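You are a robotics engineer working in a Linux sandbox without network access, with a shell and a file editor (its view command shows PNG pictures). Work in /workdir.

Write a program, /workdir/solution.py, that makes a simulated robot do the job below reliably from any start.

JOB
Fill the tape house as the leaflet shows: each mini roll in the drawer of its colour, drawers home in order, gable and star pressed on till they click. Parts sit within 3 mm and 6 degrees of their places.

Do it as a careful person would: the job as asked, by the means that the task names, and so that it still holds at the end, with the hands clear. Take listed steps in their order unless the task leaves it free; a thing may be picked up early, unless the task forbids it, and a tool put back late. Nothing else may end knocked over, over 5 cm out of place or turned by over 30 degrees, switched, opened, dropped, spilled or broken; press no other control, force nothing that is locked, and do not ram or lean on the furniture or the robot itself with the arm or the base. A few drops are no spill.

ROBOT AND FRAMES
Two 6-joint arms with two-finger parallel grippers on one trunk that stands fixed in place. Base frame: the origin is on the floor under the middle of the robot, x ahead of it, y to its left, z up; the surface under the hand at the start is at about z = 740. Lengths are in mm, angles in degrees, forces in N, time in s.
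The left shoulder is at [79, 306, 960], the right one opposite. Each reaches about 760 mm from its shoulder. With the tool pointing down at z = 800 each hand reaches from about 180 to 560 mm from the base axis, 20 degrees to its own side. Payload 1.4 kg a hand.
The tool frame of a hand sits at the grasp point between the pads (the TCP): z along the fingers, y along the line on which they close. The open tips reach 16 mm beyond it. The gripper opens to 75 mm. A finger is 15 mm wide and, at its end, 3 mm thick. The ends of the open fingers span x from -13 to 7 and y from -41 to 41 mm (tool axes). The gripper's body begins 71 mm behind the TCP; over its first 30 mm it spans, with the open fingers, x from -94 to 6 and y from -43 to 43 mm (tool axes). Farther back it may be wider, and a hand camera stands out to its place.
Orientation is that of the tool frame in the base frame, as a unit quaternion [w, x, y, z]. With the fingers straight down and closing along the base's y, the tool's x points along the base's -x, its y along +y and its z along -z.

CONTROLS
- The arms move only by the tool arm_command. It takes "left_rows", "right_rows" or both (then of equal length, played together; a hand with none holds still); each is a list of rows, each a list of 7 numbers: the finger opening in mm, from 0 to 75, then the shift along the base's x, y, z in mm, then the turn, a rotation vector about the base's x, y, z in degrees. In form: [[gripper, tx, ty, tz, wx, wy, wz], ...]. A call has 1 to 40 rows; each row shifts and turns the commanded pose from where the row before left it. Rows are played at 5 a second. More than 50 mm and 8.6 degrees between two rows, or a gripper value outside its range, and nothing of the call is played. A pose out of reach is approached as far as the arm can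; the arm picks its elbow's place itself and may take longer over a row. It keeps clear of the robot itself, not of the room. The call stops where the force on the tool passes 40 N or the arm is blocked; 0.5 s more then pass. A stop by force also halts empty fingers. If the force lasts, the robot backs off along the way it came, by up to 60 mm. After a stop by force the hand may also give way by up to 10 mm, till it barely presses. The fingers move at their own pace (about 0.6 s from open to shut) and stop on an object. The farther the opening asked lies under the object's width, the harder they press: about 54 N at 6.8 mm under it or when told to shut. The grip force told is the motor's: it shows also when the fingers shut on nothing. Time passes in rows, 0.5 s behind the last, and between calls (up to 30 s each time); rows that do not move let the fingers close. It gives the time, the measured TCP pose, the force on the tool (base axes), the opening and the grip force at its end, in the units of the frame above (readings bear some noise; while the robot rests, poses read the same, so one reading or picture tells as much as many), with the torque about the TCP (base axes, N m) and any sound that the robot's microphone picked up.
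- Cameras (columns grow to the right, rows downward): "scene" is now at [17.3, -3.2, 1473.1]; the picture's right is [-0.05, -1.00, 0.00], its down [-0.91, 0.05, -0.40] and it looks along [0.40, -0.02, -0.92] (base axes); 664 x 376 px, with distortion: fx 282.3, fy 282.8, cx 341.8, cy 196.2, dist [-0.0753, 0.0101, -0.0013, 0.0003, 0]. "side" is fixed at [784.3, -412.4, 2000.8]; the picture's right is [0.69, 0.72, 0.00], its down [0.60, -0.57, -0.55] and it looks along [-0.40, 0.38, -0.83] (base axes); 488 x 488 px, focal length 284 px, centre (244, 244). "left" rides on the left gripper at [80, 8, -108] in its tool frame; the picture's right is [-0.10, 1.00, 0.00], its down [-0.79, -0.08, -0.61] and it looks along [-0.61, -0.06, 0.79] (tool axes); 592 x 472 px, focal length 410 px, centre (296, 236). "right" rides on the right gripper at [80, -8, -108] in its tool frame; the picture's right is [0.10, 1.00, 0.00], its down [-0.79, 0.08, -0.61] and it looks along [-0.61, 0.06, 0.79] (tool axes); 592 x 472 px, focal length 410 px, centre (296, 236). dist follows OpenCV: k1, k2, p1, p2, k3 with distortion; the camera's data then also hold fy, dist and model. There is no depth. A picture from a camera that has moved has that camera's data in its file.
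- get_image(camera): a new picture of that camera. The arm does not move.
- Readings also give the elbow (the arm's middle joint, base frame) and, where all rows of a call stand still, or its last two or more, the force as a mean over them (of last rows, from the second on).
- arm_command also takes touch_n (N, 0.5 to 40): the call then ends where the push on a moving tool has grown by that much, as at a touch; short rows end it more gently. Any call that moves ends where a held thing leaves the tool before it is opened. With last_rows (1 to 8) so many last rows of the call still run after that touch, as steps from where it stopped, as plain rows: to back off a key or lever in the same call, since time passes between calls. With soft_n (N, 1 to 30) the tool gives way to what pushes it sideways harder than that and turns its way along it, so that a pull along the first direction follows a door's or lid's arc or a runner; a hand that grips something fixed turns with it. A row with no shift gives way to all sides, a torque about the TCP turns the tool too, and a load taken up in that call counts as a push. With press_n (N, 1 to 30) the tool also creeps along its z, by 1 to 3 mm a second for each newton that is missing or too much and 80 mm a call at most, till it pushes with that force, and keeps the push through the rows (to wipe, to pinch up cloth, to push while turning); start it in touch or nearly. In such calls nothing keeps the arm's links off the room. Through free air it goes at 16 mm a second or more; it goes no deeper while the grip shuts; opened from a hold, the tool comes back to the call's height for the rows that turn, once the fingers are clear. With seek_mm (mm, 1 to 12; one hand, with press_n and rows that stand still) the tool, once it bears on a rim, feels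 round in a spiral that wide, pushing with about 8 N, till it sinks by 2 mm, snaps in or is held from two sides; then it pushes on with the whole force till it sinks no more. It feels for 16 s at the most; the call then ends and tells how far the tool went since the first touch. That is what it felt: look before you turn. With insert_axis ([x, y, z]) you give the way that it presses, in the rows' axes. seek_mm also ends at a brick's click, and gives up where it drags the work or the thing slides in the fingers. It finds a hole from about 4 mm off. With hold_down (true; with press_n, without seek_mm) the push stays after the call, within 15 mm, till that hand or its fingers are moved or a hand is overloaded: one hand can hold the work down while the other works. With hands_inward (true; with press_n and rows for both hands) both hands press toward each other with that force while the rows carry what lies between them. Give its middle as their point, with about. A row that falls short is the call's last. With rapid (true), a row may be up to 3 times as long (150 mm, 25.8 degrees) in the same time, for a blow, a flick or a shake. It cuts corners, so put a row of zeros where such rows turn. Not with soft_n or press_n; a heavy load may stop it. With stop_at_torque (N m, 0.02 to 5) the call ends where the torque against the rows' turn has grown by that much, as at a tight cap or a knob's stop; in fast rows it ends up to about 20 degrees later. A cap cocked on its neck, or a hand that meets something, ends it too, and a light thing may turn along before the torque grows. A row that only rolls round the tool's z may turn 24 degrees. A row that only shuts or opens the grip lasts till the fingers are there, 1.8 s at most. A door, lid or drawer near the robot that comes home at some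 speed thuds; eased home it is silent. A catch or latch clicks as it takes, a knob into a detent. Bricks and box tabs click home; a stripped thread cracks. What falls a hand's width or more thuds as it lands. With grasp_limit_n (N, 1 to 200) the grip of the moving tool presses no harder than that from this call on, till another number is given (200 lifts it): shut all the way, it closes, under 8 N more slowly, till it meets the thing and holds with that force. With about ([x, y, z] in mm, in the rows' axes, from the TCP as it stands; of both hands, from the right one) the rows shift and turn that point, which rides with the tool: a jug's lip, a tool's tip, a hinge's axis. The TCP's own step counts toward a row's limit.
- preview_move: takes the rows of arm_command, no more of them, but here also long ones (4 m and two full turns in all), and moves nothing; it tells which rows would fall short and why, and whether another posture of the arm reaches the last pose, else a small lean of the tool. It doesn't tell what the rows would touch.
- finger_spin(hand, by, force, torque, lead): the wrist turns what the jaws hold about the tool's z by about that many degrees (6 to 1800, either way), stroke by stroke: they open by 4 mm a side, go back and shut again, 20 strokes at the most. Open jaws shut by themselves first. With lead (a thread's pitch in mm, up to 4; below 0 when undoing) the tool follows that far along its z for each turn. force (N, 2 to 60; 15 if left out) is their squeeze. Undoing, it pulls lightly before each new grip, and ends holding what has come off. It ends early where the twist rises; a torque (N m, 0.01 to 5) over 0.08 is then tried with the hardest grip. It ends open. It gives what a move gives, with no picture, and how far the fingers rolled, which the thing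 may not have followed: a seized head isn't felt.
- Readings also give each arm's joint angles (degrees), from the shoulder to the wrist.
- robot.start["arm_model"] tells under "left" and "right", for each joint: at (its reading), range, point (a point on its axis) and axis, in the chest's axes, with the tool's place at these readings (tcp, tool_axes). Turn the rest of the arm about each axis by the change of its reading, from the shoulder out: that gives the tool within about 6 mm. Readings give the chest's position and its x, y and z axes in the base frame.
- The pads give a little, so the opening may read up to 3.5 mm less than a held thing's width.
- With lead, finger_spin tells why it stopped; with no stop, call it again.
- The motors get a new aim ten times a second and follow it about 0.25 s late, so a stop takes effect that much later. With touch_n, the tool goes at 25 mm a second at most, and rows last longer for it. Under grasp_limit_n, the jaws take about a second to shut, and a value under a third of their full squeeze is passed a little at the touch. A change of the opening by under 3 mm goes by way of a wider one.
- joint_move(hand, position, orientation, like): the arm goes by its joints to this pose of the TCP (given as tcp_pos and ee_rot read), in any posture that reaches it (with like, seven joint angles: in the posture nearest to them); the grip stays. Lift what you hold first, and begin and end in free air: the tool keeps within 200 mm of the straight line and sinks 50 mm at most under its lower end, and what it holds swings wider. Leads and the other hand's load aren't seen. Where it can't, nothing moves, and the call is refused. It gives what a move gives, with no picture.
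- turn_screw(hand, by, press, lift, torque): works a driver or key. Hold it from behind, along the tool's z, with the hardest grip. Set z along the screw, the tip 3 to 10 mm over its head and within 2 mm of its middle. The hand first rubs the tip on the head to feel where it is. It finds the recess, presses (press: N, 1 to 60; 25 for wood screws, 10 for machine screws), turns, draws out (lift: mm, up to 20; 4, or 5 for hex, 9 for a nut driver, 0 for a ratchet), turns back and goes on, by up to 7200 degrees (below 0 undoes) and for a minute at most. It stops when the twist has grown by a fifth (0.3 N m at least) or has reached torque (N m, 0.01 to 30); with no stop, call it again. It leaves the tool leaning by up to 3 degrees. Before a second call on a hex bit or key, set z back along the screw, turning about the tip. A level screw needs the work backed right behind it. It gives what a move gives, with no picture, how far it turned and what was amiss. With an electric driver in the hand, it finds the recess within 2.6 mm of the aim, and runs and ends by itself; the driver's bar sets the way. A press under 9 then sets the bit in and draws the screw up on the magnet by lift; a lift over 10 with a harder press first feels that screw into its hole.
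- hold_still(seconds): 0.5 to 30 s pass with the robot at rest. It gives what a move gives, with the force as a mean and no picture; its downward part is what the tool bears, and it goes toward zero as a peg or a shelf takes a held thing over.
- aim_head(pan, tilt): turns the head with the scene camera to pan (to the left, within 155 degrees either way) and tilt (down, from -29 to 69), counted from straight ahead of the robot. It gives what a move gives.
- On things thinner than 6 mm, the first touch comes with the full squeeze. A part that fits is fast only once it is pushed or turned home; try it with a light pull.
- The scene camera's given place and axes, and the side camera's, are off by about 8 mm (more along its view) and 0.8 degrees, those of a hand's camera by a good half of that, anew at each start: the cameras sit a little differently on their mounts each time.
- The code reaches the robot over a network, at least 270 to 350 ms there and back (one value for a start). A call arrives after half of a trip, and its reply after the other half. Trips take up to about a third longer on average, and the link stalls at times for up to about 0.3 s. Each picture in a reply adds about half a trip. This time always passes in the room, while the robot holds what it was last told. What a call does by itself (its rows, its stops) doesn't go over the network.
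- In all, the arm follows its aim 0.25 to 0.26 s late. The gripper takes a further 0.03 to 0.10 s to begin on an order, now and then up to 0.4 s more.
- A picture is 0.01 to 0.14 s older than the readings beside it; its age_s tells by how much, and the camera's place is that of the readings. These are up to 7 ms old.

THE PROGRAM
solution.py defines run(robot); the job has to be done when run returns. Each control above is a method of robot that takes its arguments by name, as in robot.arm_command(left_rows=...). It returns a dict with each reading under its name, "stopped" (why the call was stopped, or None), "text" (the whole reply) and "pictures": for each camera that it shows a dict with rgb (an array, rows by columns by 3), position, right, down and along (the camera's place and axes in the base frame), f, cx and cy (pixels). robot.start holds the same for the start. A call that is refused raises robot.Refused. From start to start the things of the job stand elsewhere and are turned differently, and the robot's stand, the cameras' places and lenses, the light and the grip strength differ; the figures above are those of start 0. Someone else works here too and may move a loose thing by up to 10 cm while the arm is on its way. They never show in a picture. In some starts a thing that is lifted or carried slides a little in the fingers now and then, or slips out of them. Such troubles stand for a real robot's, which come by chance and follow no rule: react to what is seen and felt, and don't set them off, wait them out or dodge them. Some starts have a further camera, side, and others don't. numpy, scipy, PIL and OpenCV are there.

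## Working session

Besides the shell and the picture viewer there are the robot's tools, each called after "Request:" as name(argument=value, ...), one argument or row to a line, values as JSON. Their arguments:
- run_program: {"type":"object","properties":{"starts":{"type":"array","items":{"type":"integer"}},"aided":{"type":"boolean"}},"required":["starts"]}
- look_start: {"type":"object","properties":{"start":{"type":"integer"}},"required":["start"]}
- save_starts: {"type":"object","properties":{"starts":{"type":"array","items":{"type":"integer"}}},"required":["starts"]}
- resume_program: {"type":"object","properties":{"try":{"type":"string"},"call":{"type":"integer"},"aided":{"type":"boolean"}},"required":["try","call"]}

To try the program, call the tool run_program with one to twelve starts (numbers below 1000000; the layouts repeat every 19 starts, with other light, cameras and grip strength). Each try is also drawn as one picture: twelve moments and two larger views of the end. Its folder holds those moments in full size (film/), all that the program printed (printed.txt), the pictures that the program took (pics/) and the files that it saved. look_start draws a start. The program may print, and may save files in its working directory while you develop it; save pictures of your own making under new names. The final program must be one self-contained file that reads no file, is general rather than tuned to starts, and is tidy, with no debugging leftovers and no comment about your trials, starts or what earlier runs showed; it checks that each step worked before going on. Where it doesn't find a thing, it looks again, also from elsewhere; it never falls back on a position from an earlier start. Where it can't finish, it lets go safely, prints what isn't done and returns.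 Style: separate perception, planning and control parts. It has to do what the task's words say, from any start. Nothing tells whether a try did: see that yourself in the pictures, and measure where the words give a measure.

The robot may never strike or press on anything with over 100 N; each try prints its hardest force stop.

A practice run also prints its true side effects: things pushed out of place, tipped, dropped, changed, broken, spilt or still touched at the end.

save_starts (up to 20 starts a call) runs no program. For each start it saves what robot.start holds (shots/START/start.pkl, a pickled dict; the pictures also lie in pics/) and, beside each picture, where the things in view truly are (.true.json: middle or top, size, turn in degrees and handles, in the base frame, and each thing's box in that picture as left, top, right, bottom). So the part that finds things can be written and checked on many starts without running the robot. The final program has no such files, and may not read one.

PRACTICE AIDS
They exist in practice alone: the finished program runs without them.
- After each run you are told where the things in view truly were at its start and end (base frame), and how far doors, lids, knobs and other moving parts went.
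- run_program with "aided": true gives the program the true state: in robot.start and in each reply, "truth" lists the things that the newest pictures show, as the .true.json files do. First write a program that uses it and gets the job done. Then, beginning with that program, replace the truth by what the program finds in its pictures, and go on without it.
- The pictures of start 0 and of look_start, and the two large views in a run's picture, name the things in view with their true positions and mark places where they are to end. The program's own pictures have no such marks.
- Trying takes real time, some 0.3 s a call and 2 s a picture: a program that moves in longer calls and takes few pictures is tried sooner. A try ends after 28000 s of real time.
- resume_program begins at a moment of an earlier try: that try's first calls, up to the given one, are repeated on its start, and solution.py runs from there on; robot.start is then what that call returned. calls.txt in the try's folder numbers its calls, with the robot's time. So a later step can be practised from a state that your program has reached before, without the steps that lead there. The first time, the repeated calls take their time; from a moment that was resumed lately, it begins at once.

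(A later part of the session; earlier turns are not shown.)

View /workdir/v/a.png

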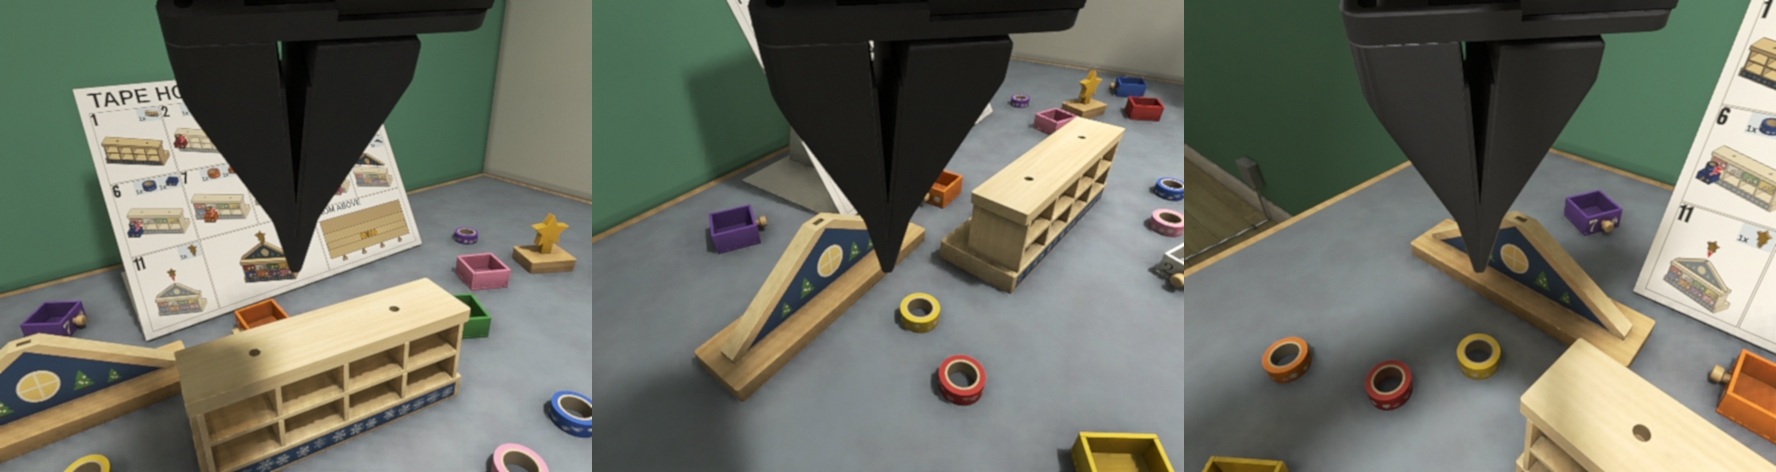

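```bash
cd /workdir/dev; python3 - <<'E'
from ed import *
sub('50','''            self.unseen[covered(picture, points, view.screens())] *= 0.25
''','''            self.unseen *= 1 - 0.8 * plainness(points) * covered(picture, points, view.screens())
''','''def covered(picture, points, screens):
    """Which spots on the table a picture shows well enough to find a thing there."""''','''def plainness(points):
    """How well small things can be made out at points in a camera's frame, from 0 to 1."""
    return (2.0 - points[..., 2] / (0.5 * SIGHT)).clip(0, 1)


def covered(picture, points, screens):
    """Which spots on the table a picture shows, with some room around them."""''',
'''.all(axis=1) & (points[:, 2] < 0.85 * SIGHT)
    return inside''','''.all(axis=1)
    return inside''')
cut('60','def best_view',None,'''def best_view(world, weights, highest_only=False):
    """The arm and tool pose from which the most of the weighted table spots show, and how well each one does."""
    options = []
    wanted = np.flatnonzero(weights > 0.03 * weights.max())
    stations = ((280, 1000), (430, 960), (380, 900), (520, 940), (550, 890))[:2 if highest_only else None]
    bearings, yaws, tilts = grid(np.arange(-42, 43, 14), (-60, -30, 0, 30, 60), (0, 15, 30))
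    for arm in world.arms:
        tools = np.concatenate([upright(*arm.chain.shoulder[:2], height, bearings) @ shift(radius)
                                @ pointing(yaws, tilts) for radius, height in stations])
        if arm.chain.side not in world.rims:
            tools = tools[arm.chain.side * (tools[:, 1, 3] - arm.chain.shoulder[1]) < -30]
        tools = tools[Space(world, arm).room(tools, arm.opening) > 25]
        points = carry(inverse(tools @ arm.mount), TABLE_SPOTS[wanted])
        across, down = (points[..., k] / points[..., 2].clip(1) for k in (0, 1))
        inside = (np.abs(across) < 0.62) & (down > -0.48) & (down < np.where(np.abs(across) > 0.3, 0.4, -0.05))
        scores = inside * plainness(points)
        for k in np.argsort(-(scores @ weights[wanted]))[:40]:
            shown = np.zeros(len(weights))
            shown[wanted] = scores[k]
            for thing in world.things:
                if thing.shape not in SMALL and shown.any():
                    back = inverse(thing.pose)
                    eye = (back @ tools[k] @ arm.mount)[:3, 3]
                    shown[shown > 0] *= ~thing.shape.bulk.hides(carry(back, TABLE_SPOTS[shown > 0]), eye)
            way = np.abs(arm.solve(tools[k]) - arm.joints).max()
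            options.append((shown @ weights / (1 + way / 200), arm, tools[k], shown))
    return max(options, key=lambda option: option[0])[1:]
''')
cut('80','def survey(',None,'''def spots_near(place, radius):
    return np.linalg.norm(TABLE_SPOTS[:, :2] - place[:2, 3], axis=1) < radius


def look_around(world, weights, wanted):
    """Takes the picture that shows most of the weighted table spots."""
    weights = weights * (world.inside_rims(TABLE_SPOTS) > 15)
    arm, tool, shown = best_view(world, weights, highest_only=not world.of(LEAFLET))
    world.unseen *= 1 - 0.4 * shown
    other = world.arms[arm is world.arms[0]]
    with contextlib.suppress(NoWay):
        arm.travel(tool, alone=gap(other.pose, tool) < 330)
        arm.look(*wanted)


def survey(world):
    """Looks over the table until the whole kit is known, and names its parts."""
    for arm in world.arms:
        first_looks(world, arm)
    for _ in range(30):
        if not missing_shapes(world):
            break
        unsure = sum(spots_near(thing.pose, 40) for thing in world.things if thing.seen < 2)
        look_around(world, world.unseen * (1 + 4 * unsure), missing_shapes(world))
    else:
        raise Trouble("not all parts of the kit can be found")
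    kit = {(shape, colour): thing for shape in SMALL for colour, thing in world.coloured(shape).items() if colour}
    for shape in (HOUSE, HOLDER, BLOCK, LEAFLET):
        kit[shape] = max(world.of(shape), key=lambda thing: thing.seen)
    kit.update({part.shape: part for stand in (HOLDER, BLOCK) for part in world.borne_by(kit[stand])})
    for key, thing in kit.items():
        thing.name = thing.colour or NOUNS[key]
    for thing in list(world.things):
        if not thing.name and not thing.bearer:
            world.remove(thing)
    return kit


def find(world, thing):
    """Looks for a thing that has gone missing, from where it was last seen outward."""
    world.unseen[:] = 1.0
    for count in range(14):
        if not thing.missed:
            return
        near = sum(spots_near(thing.pose, radius) for radius in (45, 110, 110 + 25 * count ** 1.5))
        look_around(world, world.unseen * near ** 2, [world.sought_as(thing)])
    if thing.missed:
        raise Trouble(f"the {thing} cannot be found")
''')
sub('00','import functools','import contextlib\nimport functools')
sub('70','''class Arm(ArmModel):''','''class NoWay(Trouble):
    """No clear way was found; nothing has moved."""


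class Arm(ArmModel):''','raise Trouble(f"the {self.name} arm finds no clear way")','raise NoWay(f"the {self.name} arm finds no clear way")')
sub('45','''" ".join(word for word in (self.colour, NOUNS[self.shape]) if word)''','''f"{self.colour} {NOUNS[self.shape]}" if self.shape in SMALL else NOUNS[self.shape]''')
sub('75','''    watch(arm, thing) if thing.sighting is None else None
''','''    thing.missed += thing.sighting is None
''')
E
cat > src/66_steps.py <<'E'
# =============================================================================
# Planning: the steps of the job
# =============================================================================

WORK_ZONE = Shape([box((-205, 95), (-150, 150), (0, 30))], 50.0)
WORK_PLACE = upright(435.0, 20.0, TABLE, 0.0)


def astray(places):
    """How far poses of the house are from those at which both arms can work on it."""
    middles = (places @ shift(42.0))[..., :2, 3] - (WORK_PLACE @ shift(42.0))[:2, 3]
    return np.linalg.norm(middles * (1.0, 0.7), axis=-1) + 2.0 * np.abs(yaw_of(places))


def plan_house_slide(world, house):
    x, y, yaw = grid(np.arange(-90, 151, 30), np.arange(-150, 151, 37.5), np.arange(-180, 180, 15))
    goals = WORK_PLACE @ upright(42.0 + x, y, 0.0, yaw) @ shift(-42.0)
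    goals = goals[np.abs(wrap(yaw_of(goals) - yaw_of(house.pose))) < 130]
    return plan_slide(world, house, [(grasp, goals) for grasp in GRASPS[HOUSE]], astray, 12.0)


def plan_clearing(world, thing, shunned):
    """A way to lift a small part to a free place outside the shunned shapes."""
    return plan_carry(world, thing, *free_places(world, thing, shunned))


def insertion_cost(world, arm, house, drawer, side):
    cubby = CUBBIES[drawer.name]
    tools = house.pose @ np.array([entering(cubby, side, *stage) for stage in ENTRY]) @ STOWING_GRASP.seat
    tools = np.vstack([tools, house.pose @ cubby @ shift(np.array([0.0, -45.0])) @ PUSHING_SEAT])
    room = Space(world, arm, ignore=world.family(house) + world.family(drawer)).room(tools, 60.0).min()
    return strain(arm, tools).max() + 3.0 * max(0.0, 8.0 - room) if room > 2.0 else np.inf


def plan_stowing(world, house, drawer, place):
    """The cost, the arm and the leading side for taking a drawer from a place into its cubby."""
    options = []
    for arm in world.arms:
        for cost, _ in takeable(world, arm, place, [STOWING_GRASP], world.family(drawer)):
            options += [(cost + insertion_cost(world, arm, house, drawer, side), arm, side) for side in (1, -1)]
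    return min(options, key=lambda option: option[0], default=(np.inf, None, 0))


def plan_station(world, house, drawer):
    """A way to set a drawer down before the house, with its knob as near to the robot's side as can be."""
    x, y, yaw = grid((-105, -125), (-60, 0, 60), np.arange(-180, 180, 15))
    goals = house.pose @ upright(x, y, 0, yaw)
    others = placed(thing for thing in world.things if thing.root is not drawer)
    free = room_among(others, carry(goals, DRAWER.skin)) > 12
    costs = 2.0 * np.abs(yaw) + np.abs(y) / 10
    return plan_carry(world, drawer, goals[free], costs[free])


def plan_drop(world, roll, drawer, place):
    """A way to carry a roll over a drawer at some place, with the fingers' tips just above its rim."""
    moves = []
    for arm in world.arms:
        space = Space(world, arm, ignore=[roll, drawer])
        space.obstacles.append((DRAWER, shift(z=-9.0) @ place))
        yaws = np.arange(-180.0, 180.0, 20.0)
        for cost, grasp in takeable(world, arm, roll.pose, [g for g in GRASPS[ROLL] if g.cost <= tilt_cost(30)])[:8]:
            goals = place @ upright(0, 0, 27.0 - carry(grasp.seat, HOOK_POINTS)[:, 2].min(), yaws)
            totals = cost + landing_costs(space, goals @ grasp.seat, [grasp] * len(goals))
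            totals += np.abs(arm.solve(goals @ grasp.seat) - arm.solve(roll.pose @ grasp.seat))[:, 5] / 20
            totals = np.nan_to_num(totals, nan=np.inf)
            moves.append(Move(totals.min(), arm, grasp, goals[totals.argmin()]))
    return min((move for move in moves if move.cost < 1e6), key=lambda move: move.cost, default=None)
E
cat > src/85_job.py <<'E'
# =============================================================================
# The job
# =============================================================================

def required(plan, what):
    if plan is None:
        raise Trouble(f"there is no way to {what}")
    return plan


class Job:
    """The steps of the job. Each starts from the things as they are known, so each can be tried again."""

    def __init__(self, world):
        self.world = world
        self.kit = survey(world)
        self.house = self.kit[HOUSE]

    def work_zone(self):
        return WORK_ZONE, self.house.pose if astray(self.house.pose) < 30 else WORK_PLACE

    def clear(self, thing, shunned=()):
        carry_out(thing, required(plan_clearing(self.world, thing, [self.work_zone(), *shunned]), f"move the {thing}"))

    def slide(self, thing, move):
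        """Slides a thing, or else first lifts what is in its way."""
        for blocker in move.blockers:
            self.clear(blocker, [(thing.shape, place) for place in sweep(thing, move.goal)])
        if not move.blockers:
            slide(thing, move)

    def bring_house(self):
        for _ in range(12):
            if astray(self.house.pose) < 22:
                return
            self.slide(self.house, required(plan_house_slide(self.world, self.house), "bring the house within reach"))
        raise Trouble("the house does not come within reach")

    def clear_work_zone(self, but=None):
        for thing in self.world.things:
            if thing.shape in SMALL and not thing.bearer and thing is not but:
                if room_among([self.work_zone()], skin_of([thing], np.eye(4))[None])[0] < 0:
                    self.clear(thing)

    def fill(self, colour):
        world, roll, drawer = self.world, self.kit[ROLL, colour], self.kit[DRAWER, colour]
        self.clear_work_zone(but=drawer)
        for _ in range(4):
            move = plan_stowing(world, self.house, drawer, drawer.pose)[0] < 60 and plan_drop(world, roll, drawer, drawer.pose)
            if move:
                break
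            carry_out(drawer, required(plan_station(world, self.house, drawer), f"move the {drawer}"))
        goal = inverse(drawer.pose) @ move.goal
        pick(move.arm, roll, move.grasp)
        drop_in(move.arm, drawer, goal)

    def stow(self, colour):
        drawer = self.kit[DRAWER, colour]
        _, arm, side = plan_stowing(self.world, self.house, drawer, drawer.pose)
        pick(arm, drawer, STOWING_GRASP)
        enter(arm, self.house, CUBBIES[colour], side)
        push_home(arm, self.house, drawer, CUBBIES[colour])
E
cat >> rec.py <<'E'
def dump(world, name):
    pickle.dump(([(NOUNS[t.shape],t.pose,t.seen,t.colour,t.knob_votes) for t in world.things],[a.faults for a in world.arms],world.rims),open(name,'wb'))
def _short(a):
    if isinstance(a,Thing): return str(a)
    if isinstance(a,Arm): return a.name
    if isinstance(a,Move): return 'Move(%s c%.0f w%.0f tilt%.0f -> %s yaw%.0f %s)'%(a.arm.name,a.cost,a.grasp.width,180-lean_of(a.grasp.seat),a.goal[:2,3].round(),yaw_of(a.goal),[str(b) for b in a.blockers])
    if isinstance(a,Grasp): return 'Grasp(w%.0f tilt%.0f)'%(a.width,180-lean_of(a.seat))
    return a if isinstance(a,(str,int,float)) else ''
def _traced(name,f):
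    def g(*a,**k):
        note(name,*[s for s in map(_short,a) if s!=''])
        return f(*a,**k)
    return g
def trace(*names):
    for n in names:
        if '.' in n: c,m=n.split('.');setattr(globals()[c],m,_traced(m,getattr(globals()[c],m)))
        else: globals()[n]=_traced(n,globals()[n])
_watch=watch
def watch(arm,*things):
    try: _watch(arm,*things)
    finally: note('   see',*['%s %s m%d%s'%(t,'%.2f/%.2f'%(t.sighting.support,t.sighting.share) if t.sighting else None,t.missed,' '+str(to_step(inverse(t.seat)@t.place)) if t.bearer else '') for t in things])
_straight=Arm.straight
def straight(s,*goals,**k):
    r=_straight(s,*goals,**k);e=to_step(pose(-goals[-1][:3,3])@s.pose@inverse(goals[-1])@pose(goals[-1][:3,3]))
    note('   str err',e,'w%.1f'%s.opening,*[l for l in r['text'].split('\n') if 'sound' in l.lower() or 'click' in l.lower()]);return r
Arm.straight=straight
_Tinit=Trouble.__init__
def _ti(s,*a): note('!!',*a);_Tinit(s,*a)
Trouble.__init__=_ti
E
cat > e9.py <<'E'
def main(robot):
    trace('carry_out','slide','pick','set_down','drop_in','enter','push_home','clasp','release','Job.fill','Job.stow')
    W=World();L,R=[Arm(robot,h,W) for h in('left','right')]
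    J=Job(W);dump(W,'world.pkl');J.bring_house()
    for c in COLOURS[:2]: J.fill(c);J.stow(c)
E
sh mk.sh e9.py
```

```text
(no output)
```

```bash
cd /workdir/dev; cat > mock.py <<'E'
# planning-level mock: python3 mock.py exp.py layouts... [-v] [-j seed]
import sys,glob,pickle,os,time,traceback,types
os.environ['OPENBLAS_NUM_THREADS']='1'
import numpy as np
def source(L):
    for p in('010','009','008'):
        f='/workdir/runs/%s_start%d/world.pkl'%(p,L)
        if os.path.exists(f): return f
SRC=''.join(open(f).read()+'\n\n' for f in sorted(glob.glob('/workdir/dev/src/*.py')))+open('/workdir/dev/rec.py').read()
def build(L,exp,verbose=False,seed=0):
    G={'__name__':'m'};src=SRC+open('/workdir/dev/'+exp).read();open('/tmp/mock_src%d.py'%os.getpid(),'w').write(src)
    exec(compile(src,'/tmp/mock_src%d.py'%os.getpid(),'exec'),G);g=types.SimpleNamespace(**G)
    T,F,rims=pickle.load(open(source(L),'rb'));LOG=G['LOG']=[]
    def note(*a):
        if str(a[0]).startswith('   '): return
        LOG.append(' '.join(map(str,a)))
        if verbose: print('%.0f'%time.process_time(),LOG[-1])
    G['note']=note;G['print']=note;G['dump']=lambda*a:0
    A=g.Arm;rng=np.random.default_rng(seed)
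    def init(s,robot,name,world):
        g.ArmModel.__init__(s,name,np.array([0,0,960.]),world.estimate);s.world=world;s.load=s.grasp=None;s.grip=0;s.pending=0;s.robot=robot;s.force=np.zeros(3)
        if not seed: world.estimate.mean[s.slot]=F[len(world.arms)]
        s.read(s.chain.solve(g.upright(*s.chain.shoulder[:2],1010.,0)@g.shift(200.)@g.FINGERS_DOWN),0);s.aim=s.joints;world.arms.append(s)
    def follow(s,tools,speed=200,grip=None,**o):
        q=s.solve(tools)
        if g.slack(q).min()<0: raise g.Trouble('MOCK limit %s'%q[g.slack(q).argmin()])
        s.read(q[-1],s.opening if grip is None else grip);s.aim=s.joints;return {'text':'click','stopped':None}
    def set_grip(s,grip,**o): s.opening=grip or s.pending;s.pending=0
    def look(s,*w):
        for t in s.world.things: t.sighting=types.SimpleNamespace(support=1,share=1);t.missed=0
    A.__init__,A.follow,A.set_grip,A.look=init,follow,set_grip,look
    A.play=lambda s,*a,**k:{'text':'click','stopped':None}
    cl=G['clasp']
    def clasp(arm,thing,grasp,*a): arm.pending=grasp.width;cl(arm,thing,grasp,*a)
    G['clasp']=clasp
    SH={'drawer':g.DRAWER,'roll':g.ROLL,'house':g.HOUSE,'gable':g.GABLE,'star':g.STAR,'holder':g.HOLDER,'block':g.BLOCK,'leaflet':g.LEAFLET}
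    def survey(W):
        W.rims=rims;kit={};TT=list(T)
        if L==17: TT.append(('drawer',g.upright(801,296,740,61)@g.shift(6),2,'purple',0))
        common=g.shift(*rng.normal(size=2)*5*bool(seed))
        for n,P,seen,c,_ in TT:
            t=W.create(SH[n]);t.seen=seen;t.put_on_table(common@P@g.upright(*rng.normal(size=2)*2*bool(seed),0,rng.normal()*2*bool(seed)),g.sliding(1,1));t.name=n
            if t.shape in g.SMALL: t.name=None;t.tints=[] if isinstance(c,str) or c is None else [c];t.name=c if isinstance(c,str) else t.colour;kit[t.shape,t.name]=t
            else: kit[t.shape]=t
        for sh in g.SMALL:   # old dumps: repair colours
            ts=[t for t in W.of(sh) if kit.get((sh,t.name)) is not t or t.name is None];cs=[c for c in g.COLOURS if (sh,c) not in kit]
            for t,c in zip(ts,cs): t.name=c;kit[sh,c]=t
        for st,p,seat in g.STANDS.values(): kit[p].put(kit[st],seat,g.floating(.1,.1))
        if g.LEAFLET not in kit: note('no leaflet')
        return kit
    G['survey']=survey
    return G
def one(a):
    L,exp,v,seed=a;t=time.process_time();G=build(L,exp,v,seed);err=''
    try: G['main'](types.SimpleNamespace(Refused=KeyError))
    except G['Trouble'] as e: err='TROUBLE '+str(e)
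    except Exception: err=traceback.format_exc()[-700:]
    log=G['LOG'];cnt=lambda w:sum(l.startswith(w) for l in log)
    return 'L%d/%d cpu%.0f carry%d slide%d stow%d !!%d %s %s'%(L,seed,time.process_time()-t,cnt('carry_out'),cnt('slide'),cnt('enter'),cnt('!!'),err,[l for l in log if l.startswith(('Not done','!!'))][-1:] if not err else '')
if __name__=='__main__':
    a=sys.argv[2:];v='-v' in a;seed=int(a[a.index('-j')+1]) if '-j' in a else 0
    Ls=[int(x) for x in (a[:a.index('-j')] if '-j' in a else a) if x.isdigit()] or range(19)
    if v: [print(one((L,sys.argv[1],v,seed))) for L in Ls]
    else:
        from multiprocessing import Pool
        for r in Pool(2).imap(one,[(L,sys.argv[1],v,seed) for L in Ls]): print(r,flush=True)
E
python3 mock.py e9.py 12 -v
```

```text
3 carry_out yellow roll Move(left c19 w35 tilt0 -> [400. 225.] yaw0 [])
3 pick left yellow roll Grasp(w35 tilt0)
3 clasp left yellow roll Grasp(w35 tilt0)
3 set_down left
3 release left 55.0
4 carry_out red drawer Move(right c39 w48 tilt0 -> [ 350. -200.] yaw0 [])
4 pick right red drawer Grasp(w48 tilt0)
4 clasp right red drawer Grasp(w48 tilt0)
4 set_down right
4 release right 68.0
5 slide house Move(right c5 w56 tilt30 -> [435.  20.] yaw0 [])
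5 clasp right house Grasp(w56 tilt30)
5 release right 75.0
5 fill red
5 carry_out white drawer Move(left c54 w60 tilt15 -> [350. 300.] yaw0 [])
5 pick left white drawer Grasp(w60 tilt15)
5 clasp left white drawer Grasp(w60 tilt15)
5 set_down left
5 release left 75.0
5 pick left red roll Grasp(w35 tilt30)
5 clasp left red roll Grasp(w35 tilt30)
5 drop_in left red drawer
8 release left 47.0
8 stow red
8 pick left red drawer Grasp(w48 tilt33)
8 clasp left red drawer Grasp(w48 tilt33)
8 enter left house 1
8 release left 60.0
8 push_home left house red drawer
8 fill white
8 carry_out white drawer Move(left c6 w48 tilt0 -> [331.  21.] yaw-0 [])
8 pick left white drawer Grasp(w48 tilt0)
8 clasp left white drawer Grasp(w48 tilt0)
8 set_down left
8 release left 68.0
9 pick right white roll Grasp(w35 tilt0)
9 clasp right white roll Grasp(w35 tilt0)
9 drop_in right white drawer
9 release right 47.0
9 stow white
9 pick left white drawer Grasp(w48 tilt33)
9 clasp left white drawer Grasp(w48 tilt33)
9 enter left house 1
9 release left 60.0
9 push_home left house white drawer
L12/0 cpu9 carry4 slide1 stow2 !!0  []
```

```bash
cd /workdir/dev; python3 mock.py e9.py 11 14 16 17 18 2 0 1; sh mk.sh e9.py
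```

```text
L11/0 cpu9 carry6 slide1 stow2 !!0  []
L14/0 cpu11 carry7 slide1 stow2 !!0  []
L16/0 cpu7 carry6 slide1 stow2 !!0  []
L17/0 cpu9 carry6 slide1 stow2 !!0  []
L18/0 cpu7 carry5 slide1 stow2 !!0  []
L2/0 cpu4 carry4 slide1 stow0 !!1 TROUBLE there is no way to move the red drawer 
L0/0 cpu8 carry5 slide1 stow2 !!0  []
L1/0 cpu9 carry7 slide1 stow2 !!0  []
```

Request:
run_program(
  starts=[12,18,0,16],
  aided=true,
)

```text
start 12: the program ran to its end; ended at 121 s after 64 calls; force stops 0; side effects: none; picture: runs/011_start12/film.png
truly, at the start (base frame, mm): plywood house middle [553.0, -28.0, 787.0], turned -89.0 degrees; little drawer middle [400.0, -19.0, 753.0], turned 14.0 degrees; mini roll middle [593.0, 472.0, 747.0], turned -64.0 degrees; little drawer middle [379.0, 139.0, 753.0], turned -177.0 degrees; mini roll middle [442.0, -235.0, 747.0], turned 165.0 degrees; little drawer middle [492.0, -404.0, 753.0], turned -35.0 degrees; mini roll middle [471.0, 248.0, 747.0], turned -126.0 degrees; little drawer middle [405.0, 390.0, 753.0], turned 60.0 degrees; mini roll middle [452.0, 121.0, 747.0], turned 170.0 degrees; little drawer middle [634.0, -252.0, 753.0], turned 175.0 degrees; mini roll middle [497.0, -313.0, 747.0], turned 110.0 degrees; little drawer middle [544.0, 200.0, 753.0], turned 98.0 degrees; mini roll middle [321.0, 218.0, 747.0], turned -54.0 degrees; little drawer middle [546.0, 335.0, 753.0], turned 133.0 degrees; mini roll middle [714.0, -552.0, 747.0], turned 146.0 degrees; little drawer middle [643.0, 76.0, 753.0], turned 91.0 degrees
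truly, at the end (base frame, mm): plywood house middle [507.0, 43.0, 787.0], turned -89.0 degrees; little drawer middle [338.0, -203.0, 753.0], turned -91.0 degrees; mini roll middle [593.0, 472.0, 747.0], turned -64.0 degrees; little drawer middle [379.0, 139.0, 753.0], turned -177.0 degrees; mini roll middle [442.0, -235.0, 747.0], turned 165.0 degrees; little drawer middle [492.0, -404.0, 753.0], turned -35.0 degrees; mini roll middle [471.0, 248.0, 747.0], turned -126.0 degrees; little drawer middle [405.0, 390.0, 753.0], turned 60.0 degrees; mini roll middle [402.0, 221.0, 747.0], turned 168.0 degrees; little drawer middle [634.0, -252.0, 753.0], turned 175.0 degrees; little drawer middle [544.0, 200.0, 753.0], turned 98.0 degrees; mini roll middle [321.0, 218.0, 747.0], turned -54.0 degrees; little drawer middle [546.0, 335.0, 753.0], turned 133.0 degrees; mini roll middle [714.0, -552.0, 747.0], turned 146.0 degrees; little drawer middle [643.0, 76.0, 753.0], turned 91.0 degrees; gable middle [650.0, 265.0, 786.0], turned -86.0 degrees
^^^^^^^^^^^^^^^^^^^^^^^^^^^^^^^^^^^^^^^^^^
  File "solution.py", line 1870, in settle
    watch(arm, *things)
    ~~~~~^^^^^^^^^^^^^^
  File "solution.py", line 2218, in watch
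    try: _watch(arm,*things)
         ~~~~~~^^^^^^^^^^^^^
  File "solution.py", line 1863, in watch
    raise Trouble(f"the {thing} does not show where it should")
<run_path>.Trouble: the house does not show where it should

calls 64 t 120.3 cpu 21

start 18: the program ran to its end; ended at 204 s after 122 calls; force stops 0; side effects: house drawer red is still touched; picture: runs/011_start18/film.png
truly, at the start (base frame, mm): plywood house middle [546.0, -79.0, 787.0], turned -68.0 degrees; little drawer middle [401.0, 46.0, 753.0], turned 149.0 degrees; mini roll middle [573.0, 430.0, 747.0], turned 134.0 degrees; little drawer middle [372.0, 138.0, 753.0], turned 3.0 degrees; mini roll middle [405.0, -410.0, 747.0], turned 107.0 degrees; little drawer middle [650.0, -511.0, 753.0], turned 8.0 degrees; mini roll middle [325.0, -12.0, 747.0], turned -33.0 degrees; little drawer middle [561.0, 326.0, 753.0], turned 175.0 degrees; mini roll middle [611.0, 90.0, 747.0], turned 36.0 degrees; little drawer middle [326.0, -363.0, 753.0], turned -56.0 degrees; mini roll middle [506.0, -418.0, 747.0], turned 30.0 degrees; little drawer middle [490.0, 110.0, 753.0], turned 72.0 degrees; mini roll middle [499.0, 441.0, 747.0], turned -126.0 degrees; little drawer middle [284.0, 253.0, 753.0], turned 172.0 degrees; mini roll middle [430.0, -242.0, 747.0], turned -122.0 degrees; little drawer middle [671.0, -378.0, 753.0], turned 149.0 degrees
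truly, at the end (base frame, mm): plywood house middle [489.0, 20.0, 787.0], turned -91.0 degrees; little drawer middle [336.0, 19.0, 768.0], turned -93.0 degrees; mini roll middle [343.0, 21.0, 767.0], turned 72.0 degrees; little drawer middle [359.0, 227.0, 753.0], turned -31.0 degrees; mini roll middle [405.0, -410.0, 747.0], turned 107.0 degrees; little drawer middle [650.0, -511.0, 753.0], turned 8.0 degrees; mini roll middle [312.0, -168.0, 747.0], turned -33.0 degrees; little drawer middle [561.0, 326.0, 753.0], turned 175.0 degrees; mini roll middle [611.0, 90.0, 747.0], turned 36.0 degrees; little drawer middle [326.0, -363.0, 753.0], turned -56.0 degrees; mini roll middle [506.0, -418.0, 747.0], turned 30.0 degrees; little drawer middle [463.0, 259.0, 753.0], turned 180.0 degrees; mini roll middle [499.0, 441.0, 747.0], turned -126.0 degrees; little drawer middle [284.0, 253.0, 753.0], turned 172.0 degrees; mini roll middle [430.0, -242.0, 747.0], turned -122.0 degrees; little drawer middle [671.0, -378.0, 753.0], turned 149.0 degrees
 in g
    return f(*a,**k)
  File "solution.py", line 1974, in drop_in
    watch(arm, drawer, roll)
    ~~~~~^^^^^^^^^^^^^^^^^^^
  File "solution.py", line 2218, in watch
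    try: _watch(arm,*things)
         ~~~~~~^^^^^^^^^^^^^
  File "solution.py", line 1863, in watch
    raise Trouble(f"the {thing} does not show where it should")
<run_path>.Trouble: the red drawer does not show where it should

calls 122 t 203.0 cpu 24

start 0: the program ran to its end; ended at 198 s after 109 calls; force stops 0; side effects: none; picture: runs/011_start0/film.png
truly, at the start (base frame, mm): plywood house middle [416.0, -197.0, 787.0], turned -172.0 degrees; little drawer middle [561.0, -436.0, 753.0], turned 163.0 degrees; mini roll middle [573.0, 64.0, 747.0], turned -144.0 degrees; little drawer middle [443.0, -83.0, 753.0], turned 162.0 degrees; mini roll middle [592.0, -512.0, 747.0], turned -65.0 degrees; little drawer middle [550.0, -354.0, 753.0], turned -2.0 degrees; mini roll middle [357.0, -62.0, 747.0], turned -58.0 degrees; little drawer middle [479.0, 152.0, 753.0], turned -55.0 degrees; mini roll middle [359.0, 8.0, 747.0], turned -136.0 degrees; little drawer middle [377.0, -381.0, 753.0], turned 93.0 degrees; mini roll middle [668.0, -73.0, 747.0], turned -14.0 degrees; little drawer middle [404.0, 308.0, 753.0], turned 84.0 degrees; mini roll middle [553.0, 388.0, 747.0], turned -67.0 degrees; little drawer middle [677.0, 403.0, 753.0], turned 53.0 degrees; mini roll middle [318.0, -548.0, 747.0], turned -20.0 degrees; little drawer middle [461.0, -329.0, 753.0], turned -165.0 degrees
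truly, at the end (base frame, mm): plywood house middle [467.0, 6.0, 787.0], turned -92.0 degrees; little drawer middle [561.0, -436.0, 753.0], turned 163.0 degrees; mini roll middle [573.0, 64.0, 747.0], turned -144.0 degrees; little drawer middle [284.0, -333.0, 753.0], turned 0.0 degrees; mini roll middle [592.0, -512.0, 747.0], turned -65.0 degrees; little drawer middle [550.0, -354.0, 753.0], turned -2.0 degrees; mini roll middle [360.0, -179.0, 747.0], turned -59.0 degrees; little drawer middle [479.0, 244.0, 753.0], turned -90.0 degrees; mini roll middle [288.0, -178.0, 747.0], turned -135.0 degrees; little drawer middle [377.0, -381.0, 753.0], turned 93.0 degrees; mini roll middle [668.0, -73.0, 747.0], turned -14.0 degrees; little drawer middle [404.0, 308.0, 753.0], turned 84.0 degrees; mini roll middle [553.0, 388.0, 747.0], turned -67.0 degrees; little drawer middle [677.0, 403.0, 753.0], turned 53.0 degrees; mini roll middle [318.0, -548.0, 747.0], turned -20.0 degrees; little drawer middle [461.0, -329.0, 753.0], turned -165.0 degrees
^^^^^^^^^^^^^^^^^^^^^^^^^^^^^^^^^^^^^
  File "solution.py", line 1870, in settle
    watch(arm, *things)
    ~~~~~^^^^^^^^^^^^^^
  File "solution.py", line 2218, in watch
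    try: _watch(arm,*things)
         ~~~~~~^^^^^^^^^^^^^
  File "solution.py", line 1863, in watch
    raise Trouble(f"the {thing} does not show where it should")
<run_path>.Trouble: the red drawer does not show where it should

calls 109 t 196.9 cpu 30

start 16: the program ran to its end; ended at 160 s after 78 calls; force stops 0; side effects: none; picture: runs/011_start16/film.png
truly, at the start (base frame, mm): plywood house middle [533.0, 36.0, 787.0], turned -90.0 degrees; little drawer middle [421.0, -328.0, 753.0], turned -132.0 degrees; mini roll middle [286.0, 476.0, 747.0], turned -157.0 degrees; little drawer middle [299.0, 142.0, 753.0], turned -161.0 degrees; mini roll middle [433.0, -143.0, 747.0], turned -153.0 degrees; little drawer middle [394.0, -468.0, 753.0], turned -107.0 degrees; mini roll middle [434.0, 137.0, 747.0], turned -175.0 degrees; little drawer middle [661.0, 5.0, 753.0], turned 138.0 degrees; mini roll middle [407.0, 71.0, 747.0], turned -125.0 degrees; little drawer middle [546.0, -438.0, 753.0], turned -167.0 degrees; mini roll middle [680.0, 150.0, 747.0], turned 25.0 degrees; little drawer middle [364.0, 368.0, 753.0], turned -92.0 degrees; mini roll middle [725.0, 265.0, 747.0], turned 125.0 degrees; little drawer middle [475.0, 440.0, 753.0], turned 60.0 degrees; mini roll middle [659.0, -183.0, 747.0], turned 6.0 degrees; little drawer middle [666.0, -263.0, 753.0], turned 158.0 degrees
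truly, at the end (base frame, mm): plywood house middle [533.0, 36.0, 787.0], turned -90.0 degrees; little drawer middle [421.0, -328.0, 753.0], turned -132.0 degrees; mini roll middle [286.0, 476.0, 747.0], turned -157.0 degrees; little drawer middle [299.0, 142.0, 753.0], turned -161.0 degrees; mini roll middle [433.0, -143.0, 747.0], turned -153.0 degrees; little drawer middle [394.0, -468.0, 753.0], turned -107.0 degrees; mini roll middle [434.0, 137.0, 747.0], turned -175.0 degrees; little drawer middle [661.0, 5.0, 753.0], turned 138.0 degrees; mini roll middle [407.0, 71.0, 747.0], turned -125.0 degrees; little drawer middle [546.0, -438.0, 753.0], turned -167.0 degrees; mini roll middle [680.0, 150.0, 747.0], turned 25.0 degrees; little drawer middle [364.0, 368.0, 753.0], turned -92.0 degrees; mini roll middle [725.0, 265.0, 747.0], turned 125.0 degrees; little drawer middle [475.0, 440.0, 753.0], turned 60.0 degrees; mini roll middle [659.0, -183.0, 747.0], turned 6.0 degrees; little drawer middle [666.0, -263.0, 753.0], turned 158.0 degrees
, in run
    try: main(REC)
         ~~~~^^^^^
  File "solution.py", line 2231, in main
    J=Job(W);dump(W,'world.pkl');J.bring_house()
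  File "solution.py", line 2121, in __init__
    self.kit = survey(world)
               ~~~~~~^^^^^^^
  File "solution.py", line 2081, in survey
    raise Trouble("not all parts of the kit can be found")
<run_path>.Trouble: not all parts of the kit can be found

calls 78 t 159.2 cpu 33
```

```bash
cd /workdir/dev; sed -i "s/print(traceback.format_exc()\[-400:\])/print(traceback.format_exc().splitlines()[-1])/" rec.py; grep -v '^ *\(File\|\^\|~\)' ../runs/011_start18/notes.txt | cut -c1-170 | head -120
```

```text
[20 35] carry_out orange drawer Move(left c42 w48 tilt0 -> [450. 250.] yaw-90 [])
[20 35] pick left orange drawer Grasp(w48 tilt0)
[23 42]    see orange drawer 0.71/1.00 m0
[24 45]    str err [-1.1  0.4 -2.   0.1  0.3  0.1] w68.1
[25 45]    see orange drawer 0.66/1.00 m0
[25 45] clasp left orange drawer Grasp(w48 tilt0)
[27 49]    str err [-0.9  0.5 -0.8  0.3  0.1  0.3] w47.4
[28 49]    see orange drawer 0.74/0.95 m0 [-0.1  0.1 -0.3 -0.  -0.3  0. ]
[28 49] set_down left
[30 54]    see orange drawer 0.66/0.95 m0 [ 0.1  0.1 -0.  -0.1 -0.4  0.1]
[31 56]    str err [-0.6 -1.3  1.2 -0.2  0.2 -0.1] w47.4
[31 56] release left 68.0
[33 59]    str err [-0.4  0.6  0.3  0.2  0.3 -0.2] w67.6
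[34 59]    see orange drawer 0.63/1.00 m0
[34 59] slide house Move(right c6 w56 tilt15 -> [435.  20.] yaw0 [])
[37 69]    see house 0.71/0.67 m0
[38 71]    str err [-3.1 -1.7  1.1 -0.2  0.9 -0.3] w75.0
[39 71]    see house 0.71/0.61 m0
[40 74]    str err [ 1.8  0.5  3.2 -0.1 -0.2 -0. ] w75.0
[41 74]    see house 0.67/0.71 m0
[42 75]    str err [-0.3  0.4 -2.4  0.   0.3  0. ] w75.0
[43 75]    see house 0.65/0.63 m0
[43 75] clasp right house Grasp(w56 tilt15)
[45 81] release right 75.0
[47 84]    str err [-0.6  0.1 -1.6  0.1  0.3  0.1] w74.9
[48 84] fill red
[48 84] carry_out white drawer Move(left c44 w48 tilt0 -> [350. 225.] yaw60 [])
[48 84] pick left white drawer Grasp(w48 tilt0)
[51 93]    see white drawer 0.68/1.00 m0
[52 96]    str err [-1.2  1.4 -1.1  0.3  0.2  0.4] w67.6
[53 96]    see white drawer 0.68/1.00 m0
[54 98]    str err [ 1.6 -1.1 -0.  -0.3 -0.1 -0.1] w67.6
[55 98]    see white drawer 0.67/1.00 m0
[55 98] clasp left white drawer Grasp(w48 tilt0)
[57 102]    str err [-0.2  1.3 -0.5  0.4  0.   0.2] w47.7
[58 102]    see white drawer 0.67/0.95 m0 [-0.9  0.1  0.3  0.1  0.1  0. ]
[58 102] set_down left
[60 105]    see white drawer 0.69/0.95 m0 [-0.8  0.1  0.3  0.2  0.1  0. ]
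[61 107]    str err [-1.9  1.3  1.4  0.3  0.2 -0. ] w47.7
[61 107] release left 68.0
[63 110]    str err [ 0.6 -0.4  0.  -0.2  0.1 -0.3] w67.6
[64 110]    see white drawer 0.68/1.00 m0
[64 110] carry_out green roll Move(right c26 w35 tilt0 -> [ 300. -175.] yaw0 [])
[64 110] pick right green roll Grasp(w35 tilt0)
[67 119]    see green roll 0.62/1.00 m0
[68 121]    str err [-1.8  0.1 -2.1 -0.2  0.5 -0. ] w54.9
[69 121]    see green roll 0.63/1.00 m0
[70 123]    str err [-1.4 -1.2 -1.5 -0.4 -0.1  0.3] w54.9
[71 123]    see green roll 0.64/1.00 m0
[72 125]    str err [-0.9 -0.1  1.2 -0.2  0.3 -0. ] w54.9
[73 125]    see green roll 0.64/1.00 m0
[73 125] clasp right green roll Grasp(w35 tilt0)
[75 129]    str err [ 1.  -0.2 -1.2 -0.3 -0.2  0.1] w34.0
[76 129]    see green roll 0.60/0.95 m0 [-0.5  0.1  0.6 -0.   0.9  0. ]
[76 129] set_down right
[78 132]    see green roll 0.61/0.95 m0 [-0.6  0.1  0.7 -0.   1.1  0. ]
[79 134]    str err [ 1.7 -0.1  1.6 -0.2  0.   0.2] w34.0
[79 134] release right 55.0
[81 137]    str err [1.  1.  0.  0.1 0.2 0.1] w55.1
[82 137]    see green roll 0.64/1.00 m0
[82 137] carry_out red drawer Move(right c48 w60 tilt40 -> [331.  15.] yaw-0 [])
[82 137] pick right red drawer Grasp(w60 tilt40)
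[84 140]    see red drawer 0.63/1.00 m0
[85 142]    str err [-2.4 -0.2 -2.8 -0.4  0.1  0.3] w74.8
[86 142]    see red drawer 0.57/1.00 m0
[87 145]    str err [-0.8 -1.1 -2.9  0.   0.  -0.1] w74.8
[88 145]    see red drawer 0.51/1.00 m0
[89 147]    str err [-0.9 -0.6 -1.  -0.1  0.2  0. ] w74.8
[90 147]    see red drawer 0.56/1.00 m0
[90 147] clasp right red drawer Grasp(w60 tilt40)
[92 151]    str err [-1.1 -1.  -2.6 -0.2  0.3 -0.2] w59.4
[93 151]    see red drawer 0.61/0.96 m0 [-0.  -0.2  0.4 -1.  -0.1 -0. ]
[93 151] set_down right
[95 156]    see red drawer 0.72/0.96 m0 [-0.  -0.3  0.5 -1.  -0.2  0. ]
[96 158]    str err [-0.1  0.5  1.4 -0.1  0.1  0. ] w59.4
[96 158] release right 75.0
[98 162]    str err [ 0.7  0.3 -1.2 -0.   0.1  0.4] w75.2
[99 162]    see red drawer 0.58/1.00 m0
[99 162] pick left red roll Grasp(w35 tilt0)
[102 171]    see red roll 0.63/1.00 m0
[103 173]    str err [-2.4 -0.9 -3.7 -0.1  0.8  0. ] w54.7
[104 173]    see red roll 0.69/1.00 m0
[105 175]    str err [-1.2  0.7 -2.5 -0.4  0.4  0.4] w54.7
[106 175]    see red roll 0.71/1.00 m0
[106 175] clasp left red roll Grasp(w35 tilt0)
[108 180]    str err [ 1.3  0.8  3.   0.  -0.1 -0. ] w34.1
[109 180]    see red roll 0.65/0.97 m0 [ 0.  -0.3  0.   0.6 -0.  -0. ]
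[109 180] drop_in left red drawer
[111 186]    see red drawer 0.66/0.62 m0 red roll 0.61/0.95 m0 [ 0.  -0.1  0.2  0.9 -0.  -0. ]
[112 189]    str err [ 0.7  1.8  0.5  0.5 -0.   0.1] w34.1
[113 189]    see red drawer 0.58/0.77 m0 red roll 0.58/0.93 m0 [-0.  -0.1  0.3  0.9 -0.  -0. ]
[114 191]    str err [ 1.6  1.4  0.7  0.4 -0.1  0. ] w34.0
[115 191]    see red drawer 0.56/0.77 m0 red roll 0.58/0.90 m0 [-0.  -0.   0.4  0.9 -0.   0. ]
[116 193]    str err [ 1.1  1.2  0.7 -0.1 -0.3  0.3] w34.0
[117 193]    see red drawer 0.59/0.75 m0 red roll 0.58/0.92 m0 [-0.  -0.   0.4  0.9 -0.  -0. ]
[118 195]    str err [ 0.3  0.1  0.7  0.1  0.2 -0.1] w34.0
[119 195]    see red drawer 0.59/0.75 m0 red roll 0.57/0.93 m0 [-0.   0.   0.4  0.9 -0.  -0. ]
[119 195] release left 46.0
[121 203]    str err [ 1.1  0.9 -0.7  0.2 -0.1 -0.2] w36.7
[122 203] !! the red drawer does not show where it should
[122 203]    see red drawer None m2 red roll None m1 [0. 0. 0. 0. 0. 0.]
[122 203] Traceback (most recent call last):
    try: main(REC)
    for c in COLOURS[:2]: J.fill(c);J.stow(c)
    return f(*a,**k)
    drop_in(move.arm, drawer, goal)
    return f(*a,**k)
    watch(arm, drawer, roll)
    try: _watch(arm,*things)
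    raise Trouble(f"the {thing} does not show where it should")
<run_path>.Trouble: the red drawer does not show where it should
```

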